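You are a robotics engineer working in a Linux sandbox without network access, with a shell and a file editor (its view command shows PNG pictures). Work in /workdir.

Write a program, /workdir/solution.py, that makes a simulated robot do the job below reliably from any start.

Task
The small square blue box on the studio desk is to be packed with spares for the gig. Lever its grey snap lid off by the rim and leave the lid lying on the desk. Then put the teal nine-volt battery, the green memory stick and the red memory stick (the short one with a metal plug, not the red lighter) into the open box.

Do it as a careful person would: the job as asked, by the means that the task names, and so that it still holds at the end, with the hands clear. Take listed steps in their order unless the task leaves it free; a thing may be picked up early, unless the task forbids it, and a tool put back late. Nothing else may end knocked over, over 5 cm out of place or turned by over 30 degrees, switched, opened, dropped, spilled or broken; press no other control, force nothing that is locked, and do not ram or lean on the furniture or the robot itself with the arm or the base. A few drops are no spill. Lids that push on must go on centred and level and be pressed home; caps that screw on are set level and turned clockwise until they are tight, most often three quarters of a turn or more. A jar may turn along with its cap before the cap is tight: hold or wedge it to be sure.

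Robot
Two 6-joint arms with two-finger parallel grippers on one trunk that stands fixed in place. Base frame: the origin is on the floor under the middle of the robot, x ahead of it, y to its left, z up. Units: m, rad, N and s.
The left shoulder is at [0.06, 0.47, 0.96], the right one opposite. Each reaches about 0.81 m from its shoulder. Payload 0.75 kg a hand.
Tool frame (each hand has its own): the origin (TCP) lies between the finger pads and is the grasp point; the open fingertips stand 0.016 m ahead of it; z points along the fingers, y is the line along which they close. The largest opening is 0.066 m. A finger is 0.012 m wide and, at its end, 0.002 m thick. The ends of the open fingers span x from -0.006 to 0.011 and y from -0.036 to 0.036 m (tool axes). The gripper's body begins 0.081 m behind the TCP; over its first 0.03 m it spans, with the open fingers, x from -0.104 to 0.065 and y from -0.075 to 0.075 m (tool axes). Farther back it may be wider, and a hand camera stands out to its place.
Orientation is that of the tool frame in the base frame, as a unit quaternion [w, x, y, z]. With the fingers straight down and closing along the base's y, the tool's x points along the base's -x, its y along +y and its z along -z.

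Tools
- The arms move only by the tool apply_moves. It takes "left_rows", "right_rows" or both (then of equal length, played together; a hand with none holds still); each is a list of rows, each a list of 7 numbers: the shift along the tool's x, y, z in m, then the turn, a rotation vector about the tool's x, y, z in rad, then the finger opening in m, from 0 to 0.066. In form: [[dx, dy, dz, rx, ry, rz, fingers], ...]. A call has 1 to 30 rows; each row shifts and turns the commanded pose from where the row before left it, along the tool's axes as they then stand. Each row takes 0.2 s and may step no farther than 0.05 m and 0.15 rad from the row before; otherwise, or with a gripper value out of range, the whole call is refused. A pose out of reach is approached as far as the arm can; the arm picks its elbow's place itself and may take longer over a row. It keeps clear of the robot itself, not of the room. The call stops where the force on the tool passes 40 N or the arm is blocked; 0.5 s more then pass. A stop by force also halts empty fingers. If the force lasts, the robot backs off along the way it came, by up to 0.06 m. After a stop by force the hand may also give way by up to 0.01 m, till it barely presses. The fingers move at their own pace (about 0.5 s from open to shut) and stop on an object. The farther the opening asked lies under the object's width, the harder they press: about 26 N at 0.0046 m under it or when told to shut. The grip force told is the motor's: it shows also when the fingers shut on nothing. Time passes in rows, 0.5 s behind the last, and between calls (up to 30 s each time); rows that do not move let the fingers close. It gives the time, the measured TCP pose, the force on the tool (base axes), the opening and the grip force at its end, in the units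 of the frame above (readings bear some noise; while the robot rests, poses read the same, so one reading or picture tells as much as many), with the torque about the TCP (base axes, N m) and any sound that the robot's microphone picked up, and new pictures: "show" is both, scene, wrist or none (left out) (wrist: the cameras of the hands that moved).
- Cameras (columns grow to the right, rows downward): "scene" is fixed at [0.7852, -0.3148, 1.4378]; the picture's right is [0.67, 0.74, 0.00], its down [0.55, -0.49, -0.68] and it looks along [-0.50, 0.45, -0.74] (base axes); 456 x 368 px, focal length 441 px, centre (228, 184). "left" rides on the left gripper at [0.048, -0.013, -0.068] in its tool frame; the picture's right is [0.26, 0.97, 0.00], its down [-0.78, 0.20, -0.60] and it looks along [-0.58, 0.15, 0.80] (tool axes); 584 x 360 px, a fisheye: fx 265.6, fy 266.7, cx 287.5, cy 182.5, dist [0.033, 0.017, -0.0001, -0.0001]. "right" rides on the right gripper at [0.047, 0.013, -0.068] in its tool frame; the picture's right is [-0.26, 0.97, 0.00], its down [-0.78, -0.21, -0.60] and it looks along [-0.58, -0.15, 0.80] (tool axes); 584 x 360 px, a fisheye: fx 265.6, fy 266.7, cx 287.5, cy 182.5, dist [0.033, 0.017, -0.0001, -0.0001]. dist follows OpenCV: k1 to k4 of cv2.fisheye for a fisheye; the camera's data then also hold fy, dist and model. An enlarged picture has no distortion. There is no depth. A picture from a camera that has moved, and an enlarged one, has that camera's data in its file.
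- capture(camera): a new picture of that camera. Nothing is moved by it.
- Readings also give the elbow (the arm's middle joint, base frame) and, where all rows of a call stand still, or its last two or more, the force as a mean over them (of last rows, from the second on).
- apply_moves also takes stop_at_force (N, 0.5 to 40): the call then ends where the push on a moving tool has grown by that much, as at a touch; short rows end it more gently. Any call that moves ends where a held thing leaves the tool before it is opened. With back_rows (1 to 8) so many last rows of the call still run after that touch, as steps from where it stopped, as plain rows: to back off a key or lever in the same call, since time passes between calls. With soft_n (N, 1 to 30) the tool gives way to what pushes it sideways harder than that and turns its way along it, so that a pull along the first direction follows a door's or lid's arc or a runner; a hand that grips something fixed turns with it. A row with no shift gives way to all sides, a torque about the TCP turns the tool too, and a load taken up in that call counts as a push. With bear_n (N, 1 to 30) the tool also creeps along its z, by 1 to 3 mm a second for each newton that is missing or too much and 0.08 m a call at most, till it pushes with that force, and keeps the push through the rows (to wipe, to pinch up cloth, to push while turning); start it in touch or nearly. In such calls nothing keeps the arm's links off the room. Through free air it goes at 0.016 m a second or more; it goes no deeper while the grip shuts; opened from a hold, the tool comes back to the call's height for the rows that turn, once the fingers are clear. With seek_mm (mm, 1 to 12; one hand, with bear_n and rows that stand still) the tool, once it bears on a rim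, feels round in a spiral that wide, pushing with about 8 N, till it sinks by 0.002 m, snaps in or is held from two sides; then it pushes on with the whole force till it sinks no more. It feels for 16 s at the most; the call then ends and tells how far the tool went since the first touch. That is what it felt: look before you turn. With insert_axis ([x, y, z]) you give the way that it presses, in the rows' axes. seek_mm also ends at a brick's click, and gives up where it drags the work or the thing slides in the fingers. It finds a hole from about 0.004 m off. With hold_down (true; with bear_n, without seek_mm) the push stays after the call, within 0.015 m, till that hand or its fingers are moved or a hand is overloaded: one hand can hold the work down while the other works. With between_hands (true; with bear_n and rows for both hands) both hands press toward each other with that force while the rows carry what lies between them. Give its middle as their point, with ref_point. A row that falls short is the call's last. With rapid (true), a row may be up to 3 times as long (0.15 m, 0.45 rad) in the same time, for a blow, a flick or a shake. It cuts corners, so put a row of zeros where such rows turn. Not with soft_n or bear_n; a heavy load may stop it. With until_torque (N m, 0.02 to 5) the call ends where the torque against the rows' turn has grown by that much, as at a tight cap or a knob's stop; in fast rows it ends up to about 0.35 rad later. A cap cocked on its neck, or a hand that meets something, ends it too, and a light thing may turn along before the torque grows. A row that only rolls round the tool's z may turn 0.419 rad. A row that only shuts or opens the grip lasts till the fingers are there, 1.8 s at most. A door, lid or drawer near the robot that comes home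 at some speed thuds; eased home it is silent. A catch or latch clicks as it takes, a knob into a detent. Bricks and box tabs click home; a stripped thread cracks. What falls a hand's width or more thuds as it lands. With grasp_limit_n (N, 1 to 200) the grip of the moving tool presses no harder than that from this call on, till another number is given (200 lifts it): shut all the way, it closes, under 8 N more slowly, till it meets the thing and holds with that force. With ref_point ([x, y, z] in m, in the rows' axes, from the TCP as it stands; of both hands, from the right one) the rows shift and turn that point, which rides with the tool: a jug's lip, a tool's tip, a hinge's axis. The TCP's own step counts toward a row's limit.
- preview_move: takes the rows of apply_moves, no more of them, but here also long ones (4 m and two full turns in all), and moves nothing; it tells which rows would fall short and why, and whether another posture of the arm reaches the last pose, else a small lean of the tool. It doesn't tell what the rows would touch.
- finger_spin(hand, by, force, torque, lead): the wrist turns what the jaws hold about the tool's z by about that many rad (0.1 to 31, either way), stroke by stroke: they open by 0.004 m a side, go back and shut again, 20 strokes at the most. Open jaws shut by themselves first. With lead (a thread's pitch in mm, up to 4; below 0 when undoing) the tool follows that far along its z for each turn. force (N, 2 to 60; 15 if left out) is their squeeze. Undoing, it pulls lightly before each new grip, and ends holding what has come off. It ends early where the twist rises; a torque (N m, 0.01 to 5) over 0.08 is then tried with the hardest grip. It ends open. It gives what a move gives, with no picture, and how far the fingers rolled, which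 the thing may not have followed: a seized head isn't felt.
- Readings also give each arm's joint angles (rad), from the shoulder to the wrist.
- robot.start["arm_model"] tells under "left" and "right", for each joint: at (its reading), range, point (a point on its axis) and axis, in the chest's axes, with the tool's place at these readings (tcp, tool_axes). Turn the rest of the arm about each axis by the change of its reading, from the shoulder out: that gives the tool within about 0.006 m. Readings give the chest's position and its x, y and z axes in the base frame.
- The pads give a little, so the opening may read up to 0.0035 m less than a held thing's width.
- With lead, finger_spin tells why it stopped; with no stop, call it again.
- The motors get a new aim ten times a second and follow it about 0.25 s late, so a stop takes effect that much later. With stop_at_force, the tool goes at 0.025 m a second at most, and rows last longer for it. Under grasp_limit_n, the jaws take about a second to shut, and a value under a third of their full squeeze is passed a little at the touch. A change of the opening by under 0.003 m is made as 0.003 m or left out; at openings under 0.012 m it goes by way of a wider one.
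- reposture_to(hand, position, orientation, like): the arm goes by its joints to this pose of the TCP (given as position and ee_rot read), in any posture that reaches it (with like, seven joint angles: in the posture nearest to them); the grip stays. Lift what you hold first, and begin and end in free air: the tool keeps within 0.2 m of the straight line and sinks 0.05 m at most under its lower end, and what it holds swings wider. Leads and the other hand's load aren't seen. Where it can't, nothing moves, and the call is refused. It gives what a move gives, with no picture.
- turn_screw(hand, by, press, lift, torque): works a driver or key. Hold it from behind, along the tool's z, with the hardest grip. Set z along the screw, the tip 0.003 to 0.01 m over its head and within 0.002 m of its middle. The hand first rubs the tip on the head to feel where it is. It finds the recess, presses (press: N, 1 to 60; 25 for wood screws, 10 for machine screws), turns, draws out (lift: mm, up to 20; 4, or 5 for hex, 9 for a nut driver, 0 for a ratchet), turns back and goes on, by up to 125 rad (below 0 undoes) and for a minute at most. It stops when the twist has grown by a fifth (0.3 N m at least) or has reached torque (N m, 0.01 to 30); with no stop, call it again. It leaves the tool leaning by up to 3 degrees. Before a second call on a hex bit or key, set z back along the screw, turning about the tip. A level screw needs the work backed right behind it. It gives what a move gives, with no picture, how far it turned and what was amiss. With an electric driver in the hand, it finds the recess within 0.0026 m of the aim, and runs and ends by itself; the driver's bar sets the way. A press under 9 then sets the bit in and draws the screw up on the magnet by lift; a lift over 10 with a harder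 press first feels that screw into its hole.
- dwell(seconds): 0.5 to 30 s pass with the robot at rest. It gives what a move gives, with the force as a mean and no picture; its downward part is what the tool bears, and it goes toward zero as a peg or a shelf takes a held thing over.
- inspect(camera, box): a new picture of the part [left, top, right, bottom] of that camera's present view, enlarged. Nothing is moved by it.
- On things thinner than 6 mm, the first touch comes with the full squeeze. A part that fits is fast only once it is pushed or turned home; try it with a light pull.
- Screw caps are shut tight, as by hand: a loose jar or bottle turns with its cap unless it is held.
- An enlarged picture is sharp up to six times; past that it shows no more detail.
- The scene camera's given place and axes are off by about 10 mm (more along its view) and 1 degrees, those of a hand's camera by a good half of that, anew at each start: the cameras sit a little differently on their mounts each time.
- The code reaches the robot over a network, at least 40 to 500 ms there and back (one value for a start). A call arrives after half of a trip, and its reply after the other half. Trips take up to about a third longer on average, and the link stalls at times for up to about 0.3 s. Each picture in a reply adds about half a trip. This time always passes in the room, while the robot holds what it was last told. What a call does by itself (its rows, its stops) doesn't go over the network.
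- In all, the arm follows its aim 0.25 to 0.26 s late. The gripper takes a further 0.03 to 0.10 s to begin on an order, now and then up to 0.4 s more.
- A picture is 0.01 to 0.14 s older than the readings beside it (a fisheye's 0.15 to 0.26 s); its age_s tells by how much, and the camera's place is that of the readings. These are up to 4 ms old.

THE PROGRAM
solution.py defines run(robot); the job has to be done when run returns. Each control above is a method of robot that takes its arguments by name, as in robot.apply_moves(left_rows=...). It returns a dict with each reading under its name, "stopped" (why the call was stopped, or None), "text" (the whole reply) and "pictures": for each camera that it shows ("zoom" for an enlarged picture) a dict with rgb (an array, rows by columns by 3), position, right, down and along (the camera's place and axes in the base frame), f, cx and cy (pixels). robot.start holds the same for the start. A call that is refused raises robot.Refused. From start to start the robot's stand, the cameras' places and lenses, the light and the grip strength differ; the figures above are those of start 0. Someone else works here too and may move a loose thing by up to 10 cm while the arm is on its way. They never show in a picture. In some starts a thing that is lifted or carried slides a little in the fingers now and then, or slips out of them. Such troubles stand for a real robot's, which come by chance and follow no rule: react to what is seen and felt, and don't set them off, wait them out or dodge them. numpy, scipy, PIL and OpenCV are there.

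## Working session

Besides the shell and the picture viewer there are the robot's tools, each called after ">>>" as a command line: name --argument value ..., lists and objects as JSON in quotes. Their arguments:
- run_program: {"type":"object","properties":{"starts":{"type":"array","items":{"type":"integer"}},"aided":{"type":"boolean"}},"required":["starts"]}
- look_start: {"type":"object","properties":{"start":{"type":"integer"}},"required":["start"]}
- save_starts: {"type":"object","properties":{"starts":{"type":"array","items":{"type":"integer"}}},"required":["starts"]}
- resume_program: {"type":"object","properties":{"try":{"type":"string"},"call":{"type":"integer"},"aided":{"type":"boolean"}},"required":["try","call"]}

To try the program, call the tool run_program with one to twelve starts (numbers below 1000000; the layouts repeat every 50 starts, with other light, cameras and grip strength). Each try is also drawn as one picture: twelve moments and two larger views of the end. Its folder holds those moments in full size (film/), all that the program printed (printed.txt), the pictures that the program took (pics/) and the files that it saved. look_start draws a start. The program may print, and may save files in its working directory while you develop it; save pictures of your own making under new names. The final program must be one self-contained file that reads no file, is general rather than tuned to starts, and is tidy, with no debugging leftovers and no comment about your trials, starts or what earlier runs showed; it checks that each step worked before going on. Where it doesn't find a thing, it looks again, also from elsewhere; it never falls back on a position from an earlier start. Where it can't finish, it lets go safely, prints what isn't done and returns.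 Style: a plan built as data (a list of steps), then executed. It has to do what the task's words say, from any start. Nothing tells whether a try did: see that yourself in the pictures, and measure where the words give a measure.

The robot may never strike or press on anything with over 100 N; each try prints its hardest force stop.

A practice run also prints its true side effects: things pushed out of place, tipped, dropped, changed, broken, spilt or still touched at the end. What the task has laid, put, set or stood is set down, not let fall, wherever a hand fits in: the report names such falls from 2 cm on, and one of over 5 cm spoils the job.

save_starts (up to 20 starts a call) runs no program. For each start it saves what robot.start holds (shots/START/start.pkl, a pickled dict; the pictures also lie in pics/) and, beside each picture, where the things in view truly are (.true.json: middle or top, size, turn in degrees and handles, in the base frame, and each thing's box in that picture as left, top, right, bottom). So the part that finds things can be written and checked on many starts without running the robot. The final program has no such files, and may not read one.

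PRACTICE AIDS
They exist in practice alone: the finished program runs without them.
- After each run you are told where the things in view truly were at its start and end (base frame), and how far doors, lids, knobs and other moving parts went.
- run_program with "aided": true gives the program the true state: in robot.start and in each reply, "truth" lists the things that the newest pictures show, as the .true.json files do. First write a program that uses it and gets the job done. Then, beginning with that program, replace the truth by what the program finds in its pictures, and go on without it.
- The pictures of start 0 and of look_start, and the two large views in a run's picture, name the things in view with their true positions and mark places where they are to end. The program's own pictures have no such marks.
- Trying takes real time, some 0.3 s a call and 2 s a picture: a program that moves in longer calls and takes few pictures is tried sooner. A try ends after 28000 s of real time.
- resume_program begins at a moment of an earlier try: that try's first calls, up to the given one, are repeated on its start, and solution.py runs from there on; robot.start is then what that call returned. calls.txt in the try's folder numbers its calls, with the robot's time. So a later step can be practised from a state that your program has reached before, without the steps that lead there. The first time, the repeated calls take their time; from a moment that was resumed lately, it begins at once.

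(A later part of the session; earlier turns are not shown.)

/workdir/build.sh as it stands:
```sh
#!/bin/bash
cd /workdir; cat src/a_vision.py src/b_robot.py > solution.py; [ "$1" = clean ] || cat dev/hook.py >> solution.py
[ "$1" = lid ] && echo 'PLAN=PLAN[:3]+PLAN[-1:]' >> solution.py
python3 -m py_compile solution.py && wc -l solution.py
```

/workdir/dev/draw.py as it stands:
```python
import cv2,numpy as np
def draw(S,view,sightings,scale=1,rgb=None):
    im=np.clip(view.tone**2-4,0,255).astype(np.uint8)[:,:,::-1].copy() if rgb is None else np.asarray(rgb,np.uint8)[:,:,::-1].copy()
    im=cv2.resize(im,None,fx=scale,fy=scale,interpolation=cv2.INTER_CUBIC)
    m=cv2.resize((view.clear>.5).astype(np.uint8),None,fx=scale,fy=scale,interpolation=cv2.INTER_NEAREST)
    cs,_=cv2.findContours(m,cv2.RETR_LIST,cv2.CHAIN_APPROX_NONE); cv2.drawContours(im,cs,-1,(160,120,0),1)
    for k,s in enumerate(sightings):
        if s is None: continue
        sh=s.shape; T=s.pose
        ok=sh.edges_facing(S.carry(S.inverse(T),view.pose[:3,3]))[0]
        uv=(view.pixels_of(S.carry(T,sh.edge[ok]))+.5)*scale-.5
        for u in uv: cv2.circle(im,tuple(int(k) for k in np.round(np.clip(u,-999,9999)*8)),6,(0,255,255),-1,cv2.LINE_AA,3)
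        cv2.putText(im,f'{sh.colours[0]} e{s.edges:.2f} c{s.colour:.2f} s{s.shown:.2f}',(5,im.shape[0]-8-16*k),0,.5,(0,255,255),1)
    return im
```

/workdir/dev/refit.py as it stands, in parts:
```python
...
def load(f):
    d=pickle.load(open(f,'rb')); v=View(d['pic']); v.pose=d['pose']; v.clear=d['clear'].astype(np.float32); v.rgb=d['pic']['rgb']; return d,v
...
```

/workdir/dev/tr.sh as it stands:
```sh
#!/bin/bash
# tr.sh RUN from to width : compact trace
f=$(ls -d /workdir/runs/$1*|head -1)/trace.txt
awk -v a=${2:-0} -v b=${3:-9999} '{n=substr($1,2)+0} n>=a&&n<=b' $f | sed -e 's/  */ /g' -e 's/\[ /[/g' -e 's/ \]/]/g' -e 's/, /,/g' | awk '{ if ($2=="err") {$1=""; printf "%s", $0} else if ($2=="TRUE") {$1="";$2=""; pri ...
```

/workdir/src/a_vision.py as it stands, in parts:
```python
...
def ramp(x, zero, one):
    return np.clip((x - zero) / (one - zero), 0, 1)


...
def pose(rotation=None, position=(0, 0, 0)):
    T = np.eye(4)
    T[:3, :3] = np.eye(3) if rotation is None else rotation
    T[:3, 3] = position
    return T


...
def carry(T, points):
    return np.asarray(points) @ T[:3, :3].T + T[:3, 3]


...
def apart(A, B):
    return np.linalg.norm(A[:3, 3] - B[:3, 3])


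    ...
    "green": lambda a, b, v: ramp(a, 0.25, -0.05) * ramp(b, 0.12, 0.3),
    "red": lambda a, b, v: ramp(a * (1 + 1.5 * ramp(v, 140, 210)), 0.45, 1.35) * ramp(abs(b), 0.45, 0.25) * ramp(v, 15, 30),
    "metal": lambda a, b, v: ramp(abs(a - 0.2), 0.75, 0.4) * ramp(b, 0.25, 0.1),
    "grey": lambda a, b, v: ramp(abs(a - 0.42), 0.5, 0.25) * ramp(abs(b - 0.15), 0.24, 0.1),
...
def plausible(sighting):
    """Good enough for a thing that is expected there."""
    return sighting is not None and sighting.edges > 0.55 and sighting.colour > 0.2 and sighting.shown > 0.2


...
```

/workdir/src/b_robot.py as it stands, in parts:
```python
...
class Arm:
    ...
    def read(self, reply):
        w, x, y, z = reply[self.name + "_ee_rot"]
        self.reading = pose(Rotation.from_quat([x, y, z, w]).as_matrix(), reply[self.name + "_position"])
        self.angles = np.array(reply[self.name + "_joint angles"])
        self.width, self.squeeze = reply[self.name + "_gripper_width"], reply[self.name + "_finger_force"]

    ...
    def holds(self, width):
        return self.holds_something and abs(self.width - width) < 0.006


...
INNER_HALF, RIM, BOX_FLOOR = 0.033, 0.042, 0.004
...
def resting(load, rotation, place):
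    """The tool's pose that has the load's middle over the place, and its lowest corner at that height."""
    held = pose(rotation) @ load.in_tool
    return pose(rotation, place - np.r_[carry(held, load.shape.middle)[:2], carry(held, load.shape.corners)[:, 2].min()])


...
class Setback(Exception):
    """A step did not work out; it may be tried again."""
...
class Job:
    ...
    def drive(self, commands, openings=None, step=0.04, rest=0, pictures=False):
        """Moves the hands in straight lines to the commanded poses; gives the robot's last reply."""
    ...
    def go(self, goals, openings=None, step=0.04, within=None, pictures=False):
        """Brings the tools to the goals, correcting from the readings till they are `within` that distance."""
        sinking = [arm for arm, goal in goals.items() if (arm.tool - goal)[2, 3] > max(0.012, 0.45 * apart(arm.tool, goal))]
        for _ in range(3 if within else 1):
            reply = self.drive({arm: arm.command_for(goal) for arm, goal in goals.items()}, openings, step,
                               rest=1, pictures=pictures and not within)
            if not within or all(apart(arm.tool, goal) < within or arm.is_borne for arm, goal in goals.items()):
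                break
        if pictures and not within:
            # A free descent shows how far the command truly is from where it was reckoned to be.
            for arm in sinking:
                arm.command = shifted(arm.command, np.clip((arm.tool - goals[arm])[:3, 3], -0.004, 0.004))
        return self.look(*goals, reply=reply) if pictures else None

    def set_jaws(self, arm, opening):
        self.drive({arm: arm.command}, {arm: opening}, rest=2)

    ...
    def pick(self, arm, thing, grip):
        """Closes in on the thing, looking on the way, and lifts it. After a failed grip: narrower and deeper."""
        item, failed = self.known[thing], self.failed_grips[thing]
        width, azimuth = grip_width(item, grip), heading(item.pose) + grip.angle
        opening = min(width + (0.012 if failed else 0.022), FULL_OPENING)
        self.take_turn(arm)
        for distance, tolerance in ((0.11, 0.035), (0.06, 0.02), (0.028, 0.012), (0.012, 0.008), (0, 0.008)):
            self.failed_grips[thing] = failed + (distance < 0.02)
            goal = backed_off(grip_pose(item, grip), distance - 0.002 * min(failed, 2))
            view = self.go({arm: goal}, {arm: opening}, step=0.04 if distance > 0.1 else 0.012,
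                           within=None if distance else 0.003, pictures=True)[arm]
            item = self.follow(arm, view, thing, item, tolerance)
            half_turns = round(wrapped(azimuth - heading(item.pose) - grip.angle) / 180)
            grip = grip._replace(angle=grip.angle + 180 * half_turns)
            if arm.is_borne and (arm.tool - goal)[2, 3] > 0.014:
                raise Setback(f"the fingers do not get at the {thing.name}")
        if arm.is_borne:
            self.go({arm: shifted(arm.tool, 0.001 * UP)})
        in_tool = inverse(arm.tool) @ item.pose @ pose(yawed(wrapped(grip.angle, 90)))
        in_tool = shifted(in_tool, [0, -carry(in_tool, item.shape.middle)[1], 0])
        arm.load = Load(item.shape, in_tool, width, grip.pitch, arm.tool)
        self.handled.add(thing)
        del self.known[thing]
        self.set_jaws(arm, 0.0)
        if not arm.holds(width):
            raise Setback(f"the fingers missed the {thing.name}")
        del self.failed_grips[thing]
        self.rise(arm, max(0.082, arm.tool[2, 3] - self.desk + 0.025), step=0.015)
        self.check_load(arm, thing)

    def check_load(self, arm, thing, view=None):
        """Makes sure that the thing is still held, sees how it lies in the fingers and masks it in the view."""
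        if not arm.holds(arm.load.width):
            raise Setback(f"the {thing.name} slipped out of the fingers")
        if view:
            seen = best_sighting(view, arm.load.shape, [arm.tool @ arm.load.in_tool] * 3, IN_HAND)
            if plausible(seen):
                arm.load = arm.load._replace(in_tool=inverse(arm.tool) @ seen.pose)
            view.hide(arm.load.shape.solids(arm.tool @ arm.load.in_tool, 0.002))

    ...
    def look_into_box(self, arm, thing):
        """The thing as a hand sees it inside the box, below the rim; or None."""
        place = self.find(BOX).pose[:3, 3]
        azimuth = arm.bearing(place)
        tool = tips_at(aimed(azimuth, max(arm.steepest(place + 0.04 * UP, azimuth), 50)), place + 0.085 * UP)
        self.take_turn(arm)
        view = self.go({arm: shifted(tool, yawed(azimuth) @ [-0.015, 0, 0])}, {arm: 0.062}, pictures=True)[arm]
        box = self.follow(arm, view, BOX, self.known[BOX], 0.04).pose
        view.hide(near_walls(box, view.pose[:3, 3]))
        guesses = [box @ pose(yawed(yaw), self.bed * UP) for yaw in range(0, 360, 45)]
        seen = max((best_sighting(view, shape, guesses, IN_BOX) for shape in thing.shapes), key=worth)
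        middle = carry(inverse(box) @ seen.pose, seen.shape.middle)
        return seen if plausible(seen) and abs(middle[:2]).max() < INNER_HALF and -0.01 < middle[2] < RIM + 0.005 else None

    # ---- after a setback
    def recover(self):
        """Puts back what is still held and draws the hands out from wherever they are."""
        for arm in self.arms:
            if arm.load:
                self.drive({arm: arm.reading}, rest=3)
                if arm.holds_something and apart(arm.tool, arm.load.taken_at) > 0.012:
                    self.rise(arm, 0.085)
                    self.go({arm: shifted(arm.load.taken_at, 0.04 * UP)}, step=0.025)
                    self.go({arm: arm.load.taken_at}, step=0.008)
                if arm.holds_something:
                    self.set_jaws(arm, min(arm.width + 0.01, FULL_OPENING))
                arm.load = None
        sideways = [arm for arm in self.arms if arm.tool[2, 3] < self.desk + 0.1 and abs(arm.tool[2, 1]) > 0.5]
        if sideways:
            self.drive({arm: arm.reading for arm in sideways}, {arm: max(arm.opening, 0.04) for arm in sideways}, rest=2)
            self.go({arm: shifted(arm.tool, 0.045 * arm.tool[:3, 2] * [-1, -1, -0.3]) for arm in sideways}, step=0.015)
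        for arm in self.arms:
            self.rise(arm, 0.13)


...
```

>>> resume_program --try "072_start30" --call 62 --aided true

```text
start 30: the program ran to its end; ended at 349 s after 118 calls; force stops 0; side effects: none; picture: runs/073_start30/film.png
truly, at the start (base frame, m): ear plug box middle [0.49, 0.13, 0.771], turned -90.0 degrees; nine volt battery middle [0.53, -0.09, 0.792], turned -90.0 degrees; memory stick middle [0.476, -0.03, 0.787], turned -90.0 degrees; memory stick middle [0.566, -0.02, 0.787], turned -90.0 degrees; ear plug box lid middle [0.49, 0.13, 0.803], turned -90.0 degrees; white adapter lead middle [0.565, 0.077, 0.759]; usb plug middle [0.566, 0.07, 0.754], turned 80.0 degrees; video adapter middle [0.62, 0.165, 0.755], turned 76.0 degrees; laptop lid middle [0.526, -0.141, 0.78], turned to -0.0 degrees (shut 0.0, open 103.0); loose usb cable middle [0.66, 0.181, 0.755]; jack plug middle [0.622, 0.056, 0.754], turned 13.0 degrees; laptop middle [0.533, -0.141, 0.761], turned -86.0 degrees; usb plug middle [0.677, 0.315, 0.754], turned -62.0 degrees; usb plug middle [0.674, 0.031, 0.754], turned 38.0 degrees
truly, at the end (base frame, m): ear plug box middle [0.489, 0.132, 0.771], turned -89.0 degrees; nine volt battery middle [0.49, 0.133, 0.762], turned 90.0 degrees; memory stick middle [0.494, 0.132, 0.783], turned -130.0 degrees; memory stick middle [0.496, 0.131, 0.775], turned -129.0 degrees; ear plug box lid middle [0.502, 0.264, 0.761], turned -102.0 degrees; first g key middle [0.51, -0.498, 0.855], turned to -0.0 degrees (shut 0.0, open 4.0); first a key middle [0.51, -0.52, 0.855], turned to -0.0 degrees (shut 0.0, open 4.0); first g sharp key middle [0.534, -0.509, 0.865], turned to -0.0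 degrees (shut 0.0, open 6.0); laptop lid middle [0.526, -0.141, 0.78], turned to -0.0 degrees (shut 0.0, open 103.0); first b key middle [0.515, -0.544, 0.856], turned to -0.0 degrees (shut 0.0, open 4.0); first a sharp key middle [0.534, -0.531, 0.865], turned to -0.0 degrees (shut 0.0, open 6.0); laptop middle [0.533, -0.141, 0.761], turned -86.0 degrees; red keyboard octave down button middle [0.625, -0.421, 0.88], slid to -0.0 (shut 0.0, open 0.002); second c key middle [0.515, -0.564, 0.856], turned to -0.0 degrees (shut 0.0, open 4.0); second c sharp key middle [0.535, -0.576, 0.865], turned to -0.0 degrees (shut 0.0, open 6.0); second d sharp key middle [0.535, -0.599, 0.865], turned to -0.0 degrees (shut 0.0, open 6.0)
truly, parts that move: laptop lid turns from 0 (shut) to 103 (open) degrees: -0 at the start, -0 to -0 on the way, -0 at the end; first f key turns from 0 (shut) to 4 (open) degrees: -0 at the start, -0 to -0 on the way, -0 at the end; guitar fader slides from 0 (shut) to 80 (open) mm: -0 at the start, -0 to -0 on the way, -0 at the end; red keyboard cutoff knob turns from 0 (shut) to 270 (open) degrees: 108 at the start, 108 to 108 on the way, 108 at the end; vocal fader slides from 0 (shut) to 80 (open) mm: -0 at the start, -0 to -0 on the way, -0 at the end; red keyboard resonance knob turns from 0 (shut) to 270 (open) degrees: 108 at the start, 108 to 108 on the way, 108 at the end; first g key turns from 0 (shut) to 4 (open) degrees: -0 at the start, -0 to -0 on the way, -0 at the end; first a key turns from 0 (shut) to 4 (open) degrees: -0 at the start, -0 to -0 on the way, -0 at the end
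put the battery into the box: the fingers do not get at the battery
Done.
```

```bash
cd /workdir && grep -n "== recover" runs/073_start30/trace.txt; dev/tr.sh 073_start30 6 32 200 | grep -v -e wide -e near; echo ------; dev/tr.sh 072_start32 58 70 200 | grep -v -e wide; echo -----; dev/tr.sh 072_start32 130 150 200 | grep -v -e wide -e near
```

```text
32:[10] == recover

[6] l 393,118,979 lag -4,1,14 w60.3 f0 F17 err -4,2,25
[7] l 424,168,962 lag -2,-3,18 w60.3 f0 F9 err -2,-0,8
[9] l 421,186,963 lag -2,-3,2 w60.3 f0 F21 err -0,-1,11
[9] == pick left battery Grip(angle=0,pitch=88)
[10] l 413,124,890 lag -1,0,17 w48.2 f0 F22 err 1,-3,14
[10] == recover
[10] == pick left battery Grip(angle=0,pitch=88)
[11] l 407,119,887 lag 1,0,16 w48.2 f0 F3 err 0,-1,13
[12] l 401,123,829 lag 1,1,13 w48.2 f0 F6 err -4,5,4
[13] l 406,117,794 lag 3,0,6 w48.2 f0 F18 err 0,1,0
[14] l 408,115,784 lag 1,-3,5 w48.2 f0 F19 err 1,-3,1
[15] l 408,116,772 lag 6,-8,10 w48.2 f0 F8 err 2,-1,1
[17] l 408,116,774 lag -1,-1,-12 w48.2 f0 F25 err 0,0,1
  T  battery [408,111,759] y-32 t0
[18] l 408,117,774 lag -1,-0,-12 w24.8 f28 F19
  T  battery [410,110,816] y-32 t1
[19] l 410,116,832 lag -2,2,-15 w24.8 f28 F10 err 2,-1,2
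[19] == lower_into_box left battery
  T  battery [484,128,851] y91 t2
[20] l 489,135,867 lag 0,-3,5 w24.8 f28 F26 err -0,-2,3
 v020_022 BATTERY hand e0.91 c0.62 s0.86 at 488,134,841 yaw-5 lean5 d 1,-0,-1
  T  battery [493,129,818] y91 t1
[21] l 498,135,834 lag 1,-4,5 w24.8 f28 F28 err 2,-2,2
 v021_024 BATTERY hand e0.89 c0.74 s0.89 at 497,135,808 yaw-4 lean2 d 0,0,-0
  T  battery [489,132,808] y91 t1
[22] l 495,139,825 lag 4,-2,9 w24.8 f28 F9 err -1,1,0
  T  battery [492,129,771] y91 t0
[23] l 497,136,787 lag 2,-1,6 w24.8 f28 F15
  T  battery [490,131,766] y91 t1
[24] l 495,138,782 lag 3,-5,7 w24.8 f28 F8 err -1,0,-2
[24] == let_go left
  T  box [490,131,771] y-89 t0 | battery [491,131,762] y91 t0
[25] l 494,139,781 lag 2,-4,5 w32.9 f0 F9
  T  box [489,132,771] y-89 t0 | battery [490,133,762] y90 t0
[26] l 495,139,842 lag -5,3,-20 w32.9 f0 F9 err 1,0,4
[26] == look_into_box left battery
[27] l 494,139,872 lag -5,2,-20 w32.9 f0 F7 err -1,0,3
[28] l 484,145,852 lag 3,-4,8 w61.9 f0 F5 err -0,0,2
 v028_027 BATTERY inbox e0.99 c0.88 s1.00 at 499,139,747 yaw176 lean13 d 6,0,-6
 v028_028 BATTERY_ON_EDGE inbox e0.61 c0.95 s1.00 at 494,144,751 yaw175 lean11 d 1,5,-2
[30] l 485,145,880 lag -3,1,-22 w61.9 f0 F10 err 0,-1,1
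[31] l 298,303,983 lag 1,-1,-9 w61.9 f0 F15 err -3,3,-5
[32] r 426,-40,930 lag 0,-3,5 w59.9 f0 F17 err 0,1,2
[32] == pass_over green memory stick
[32] == survey
------

  T  battery [364,83,759] y-70 t1
[58] r 368,75,773 lag 3,4,17 w25.1 f25 F27 err 1,1,7
[58] == let_go right
  T  battery [364,83,758] y-70 t0
[59] r 368,75,773 lag 3,4,17 w32.9 f0 F8
  T  battery [364,82,758] y-70 t0
[60] r 370,78,838 lag -0,-5,-25 w32.9 f0 F9 err 3,3,1
[60] == pick left battery Grip(angle=0,pitch=88)
[61] r 372,82,881 lag -0,-4,-26 w32.9 f0 F9 err 1,4,4
[62] r 301,-297,987 lag 2,3,-2 w32.9 f0 F16 err 1,3,-0
[63] l 370,76,882 lag 1,3,3 w47.8 f0 F17 err 1,1,1
 v063_040 BATTERY near e1.00 c0.99 s1.00 at 371,77,748 yaw21 lean7 d 0,2,-1
[64] l 368,80,828 lag 2,-0,7 w47.8 f0 F7 err -2,3,-2
 v064_041 BATTERY near e0.97 c0.95 s1.00 at 367,78,749 yaw21 lean2 d -3,1,1
  T  battery [365,136,758] y-71 t0
[65] l 369,78,799 lag 5,-3,8 w47.8 f0 F6 err 1,-1,1
 v065_042 BATTERY near e0.20 c0.11 s0.96 at 345,92,759 yaw19 lean4 d -22,13,10
[65] == recover
[66] l 373,75,880 lag 1,4,-15 w47.8 f0 F9 err 4,-3,3
[66] == look_into_box left battery
[67] l 442,136,850 lag 0,0,4 w61.8 f0 F12 err 4,-2,2
 v067_045 OPEN_BOX near e0.96 c0.87 s1.00 at 449,129,748 yaw5 lean1 d 2,-0,2
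 v067_046 BATTERY inbox e0.31 c0.38 s1.00 at 449,140,757 yaw-85 lean2 d 1,11,4
 v067_047 BATTERY_ON_EDGE inbox e0.25 c0.39 s1.00 at 451,141,753 yaw-85 lean1 d 2,11,0
[69] l 447,133,869 lag -1,2,-17 w61.8 f0 F8 err 5,-3,1
[70] l 382,129,954 lag 3,-1,-9 w58.9 f0 F18 err 2,-1,2
[70] == pick left battery Grip(angle=0,pitch=88)
-----

[130] l 300,301,988 lag 1,-2,-3 w58.9 f0 F13 err -0,1,-1
[131] r 384,-38,894 lag -0,-1,3 w40.0 f0 F20 err 0,0,1
[132] r 406,-39,842 lag -3,0,3 w40.0 f0 F19 err -2,1,0
[133] r 414,-39,824 lag -1,-1,2 w40.0 f0 F21 err 0,-0,-0
[134] r 423,-38,812 lag -1,-0,3 w40.0 f0 F21 err 1,1,1
[135] r 428,-37,802 lag -2,0,4 w40.2 f0 F22 err 0,1,2
  T  stick [427,-28,788] y-90 t1
[137] r 430,-36,802 lag 0,1,4 w17.0 f25 F6
  T  stick [427,-27,814] y-90 t2
[138] r 430,-35,829 lag -4,-5,-23 w17.8 f0 F10 err -1,1,-2
[138] == recover
  T  stick [428,-28,814] y-90 t2
[139] r 430,-36,828 lag 1,-0,-0 w17.0 f25 F11
  T  stick [424,-31,825] y-90 t1
[140] r 427,-39,839 lag -3,-6,-23 w17.0 f25 F11 err -2,-2,-4
  T  stick [424,-32,787] y-91 t1
[141] r 427,-39,802 lag 3,1,6 w17.0 f25 F6 err -1,-2,-1
  T  stick [424,-32,787] y-91 t0
[142] r 427,-39,802 lag 2,2,7 w26.7 f0 F4
  T  stick [424,-33,787] y-90 t0
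[143] r 427,-39,877 lag -1,-4,-22 w27.0 f0 F10 err 0,0,-2
[143] == look_into_box left red memory stick
[144] r 299,-301,988 lag 1,1,-4 w27.0 f0 F15 err -1,-1,-1
[145] l 445,140,849 lag 1,2,1 w61.8 f0 F18 err 2,0,-1
 v145_096 RED_STICK inbox e0.79 c0.01 s1.00 at 449,129,768 yaw-44 lean0 d -0,2,-9
[147] l 446,138,869 lag -4,2,-17 w61.8 f0 F8 err 1,-2,1
[148] l 380,125,956 lag 0,-1,-10 w58.9 f0 F18 err -0,-1,3
[148] == pass_over red memory stick
[148] == survey
[149] l 379,158,953 lag -1,-1,-8 w58.9 f0 F18 err -1,2,1
[150] == pick right red memory stick Grip(angle=0,pitch=64)
```

```bash
cd /workdir && dev/tr.sh 072_start36 62 90 200 | grep -v -e wide -e near
```

```text
[62] l 368,75,880 lag 3,2,2 w48.4 f0 F23 err 3,1,-0
[63] l 371,62,830 lag 3,2,3 w48.4 f0 F16 err 2,-1,1
  T  battery [364,123,758] y-74 t0
[64] l 367,67,799 lag 4,1,7 w48.4 f0 F8 err 0,2,1
[64] == recover
[65] l 367,65,876 lag -2,5,-19 w48.4 f0 F8 err 0,-2,-1
[65] == pick left battery Grip(angle=0,pitch=88)
[66] l 361,118,880 lag -1,-1,-13 w48.4 f0 F20 err -1,-1,1
[67] l 365,124,825 lag -1,-1,4 w48.4 f0 F9 err -2,3,-2
[68] l 367,118,799 lag 4,-4,8 w48.4 f0 F5 err 1,-2,0
[69] l 366,119,782 lag 3,-4,8 w48.4 f0 F7 err 0,-1,0
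[70] l 366,121,769 lag 3,-3,7 w48.4 f0 F8 err 0,1,-1
  T  battery [363,124,758] y-73 t0
[72] l 365,121,769 lag 3,-3,6 w25.2 f20 F9
[73] HEARD None stopped in row 6 (left hand): the held thing left the tool; the commanded pose is now the measured one
  T  battery [360,129,758] y-75 t0
[73] STOP stopped in row 6 (left hand): the held thing left the tool; the commanded pose is now the measured one
[73] l 366,119,820 lag 0,0,0 w0.0 f15 F10
[73] == recover
[74] l 366,120,820 lag -0,0,-0 w0.0 f15 F6
[75] l 366,121,878 lag -3,5,-14 w0.0 f16 F10 err -0,1,1
[75] == look_into_box left battery
[76] l 433,128,852 lag -3,0,4 w61.5 f0 F20 err -1,-1,3
 v076_050 BATTERY inbox e0.40 c0.38 s1.00 at 456,117,751 yaw-90 lean3 d 12,-4,-2
 v076_051 BATTERY_ON_EDGE inbox e0.46 c0.39 s0.98 at 440,92,755 yaw2 lean4 d -5,-29,1
[78] l 435,126,871 lag -4,2,-16 w61.5 f0 F9 err 3,-1,4
[79] l 302,105,955 lag 4,-2,-8 w61.5 f0 F18 err 2,-1,3
[79] == pick left battery Grip(angle=180,pitch=88)
[80] l 356,126,882 lag -4,2,2 w48.4 f0 F18 err -4,2,-0
[81] l 367,120,828 lag 4,-7,8 w48.4 f0 F8 err 3,-5,2
[82] l 361,126,798 lag 3,-1,6 w48.4 f0 F6 err -1,1,-0
[83] l 360,127,780 lag 1,3,2 w48.4 f0 F17 err -1,2,-2
[84] l 365,122,773 lag 2,1,5 w48.4 f0 F12
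[85] l 365,124,770 lag 5,-4,7 w48.4 f0 F4 err 2,-1,-0
  T  battery [360,128,759] y-75 t0
[87] l 364,125,770 lag 5,-4,7 w25.2 f20 F5
  T  battery [362,125,818] y-75 t1
[88] l 366,122,830 lag -2,4,-14 w25.2 f20 F10 err 2,-2,0
[88] == lower_into_box left battery
  T  battery [444,124,857] y-88 t1
[89] l 449,121,868 lag 0,1,4 w25.2 f20 F24 err 2,0,2
 v089_062 BATTERY hand e0.95 c0.79 s0.89 at 445,121,848 yaw-178 lean1 d 0,-0,0
  T  battery [450,123,814] y-88 t3
[90] l 455,120,829 lag -0,-1,3 w25.2 f20 F20 err 2,-1,1
 v090_065 BATTERY hand e0.95 c0.71 s1.00 at 452,120,805 yaw-178 lean4 d 1,0,-4
```

```bash
cd /workdir && python3 - <<'E'
p='src/b_robot.py'
s=open(p).read()
def rep(a,b):
    global s
    assert s.count(a)==1,(s.count(a),a)
    s=s.replace(a,b)
rep('''        if not arm.holds(arm.load.width):
            raise Setback(f"the {thing.name} slipped out of the fingers")
''','''        if not arm.holds(arm.load.width):
            self.set_jaws(arm, 0.0)
        if not arm.holds(arm.load.width):
            raise Setback(f"the {thing.name} slipped out of the fingers")
''')
rep("if arm.is_borne and (arm.tool - goal)[2, 3] > 0.014:","if distance < 0.1 and arm.is_borne and (arm.tool - goal)[2, 3] > 0.014:")
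rep('''    return pose(rotation, place - np.r_[carry(held, load.shape.middle)[:2], carry(held, load.shape.corners)[:, 2].min()])
''','''    middle, corners = carry(held, load.shape.middle), carry(held, load.shape.corners)
    return pose(rotation, place - np.r_[middle[:2], corners[:, 2].min()])
''')
rep('''        sinking = [arm for arm, goal in goals.items() if (arm.tool - goal)[2, 3] > max(0.012, 0.45 * apart(arm.tool, goal))]
''','''        sinking = [arm for arm, goal in goals.items()
                   if (arm.tool - goal)[2, 3] > max(0.012, 0.45 * apart(arm.tool, goal))]
''')
rep('''        return seen if plausible(seen) and abs(middle[:2]).max() < INNER_HALF and -0.01 < middle[2] < RIM + 0.005 else None
''','''        return plausible(seen) and abs(middle[:2]).max() < INNER_HALF and -0.01 < middle[2] < RIM + 0.005
''')
rep('''"""The thing as a hand sees it inside the box, below the rim; or None."""''','''"""Whether a hand sees the thing inside the box, below the rim."""''')
rep('''            self.drive({arm: arm.reading for arm in sideways}, {arm: max(arm.opening, 0.04) for arm in sideways}, rest=2)
''','''            openings = {arm: max(arm.opening, 0.04) for arm in sideways}
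            self.drive({arm: arm.reading for arm in sideways}, openings, rest=2)
''')
open(p,'w').write(s)
p='src/a_vision.py'
s=open(p).read()
rep('''    "red": lambda a, b, v: ramp(a * (1 + 1.5 * ramp(v, 140, 210)), 0.45, 1.35) * ramp(abs(b), 0.45, 0.25) * ramp(v, 15, 30),
''','''    "red": lambda a, b, v: (ramp(a * (1 + 1.5 * ramp(v, 140, 210)), 0.45, 1.35)
                            * ramp(abs(b), 0.45, 0.25) * ramp(v, 15, 30)),
''')
open(p,'w').write(s)
E
./build.sh clean; awk 'length>120{print FILENAME":"FNR": "length}' solution.py; python3 -m pyflakes solution.py 2>&1 | head; python3 - <<'E'
import ast,re,collections
src=open('/workdir/solution.py').read()
t=ast.parse(src)
names=collections.Counter(re.findall(r'[A-Za-z_]\w*',src))
print([n for n in ast.walk(t) if False])
for n in ast.walk(t):
    if isinstance(n,(ast.FunctionDef,ast.ClassDef)) and names[n.name]<2: print('unused def',n.name)
    if isinstance(n,ast.Name) and isinstance(n.ctx,ast.Store) and names[n.id]<2: print('unused',n.id,n.lineno)
    if isinstance(n,ast.Attribute) and isinstance(n.ctx,ast.Store) and names[n.attr]<2: print('unused attr',n.attr,n.lineno)
    if isinstance(n,ast.arg) and names[n.arg]<2: print('unused arg',n.arg,n.lineno)
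E
./build.sh
```

```text
1313 solution.py
python3.13: No module named pyflakes
[]
unused def run
1391 solution.py
```

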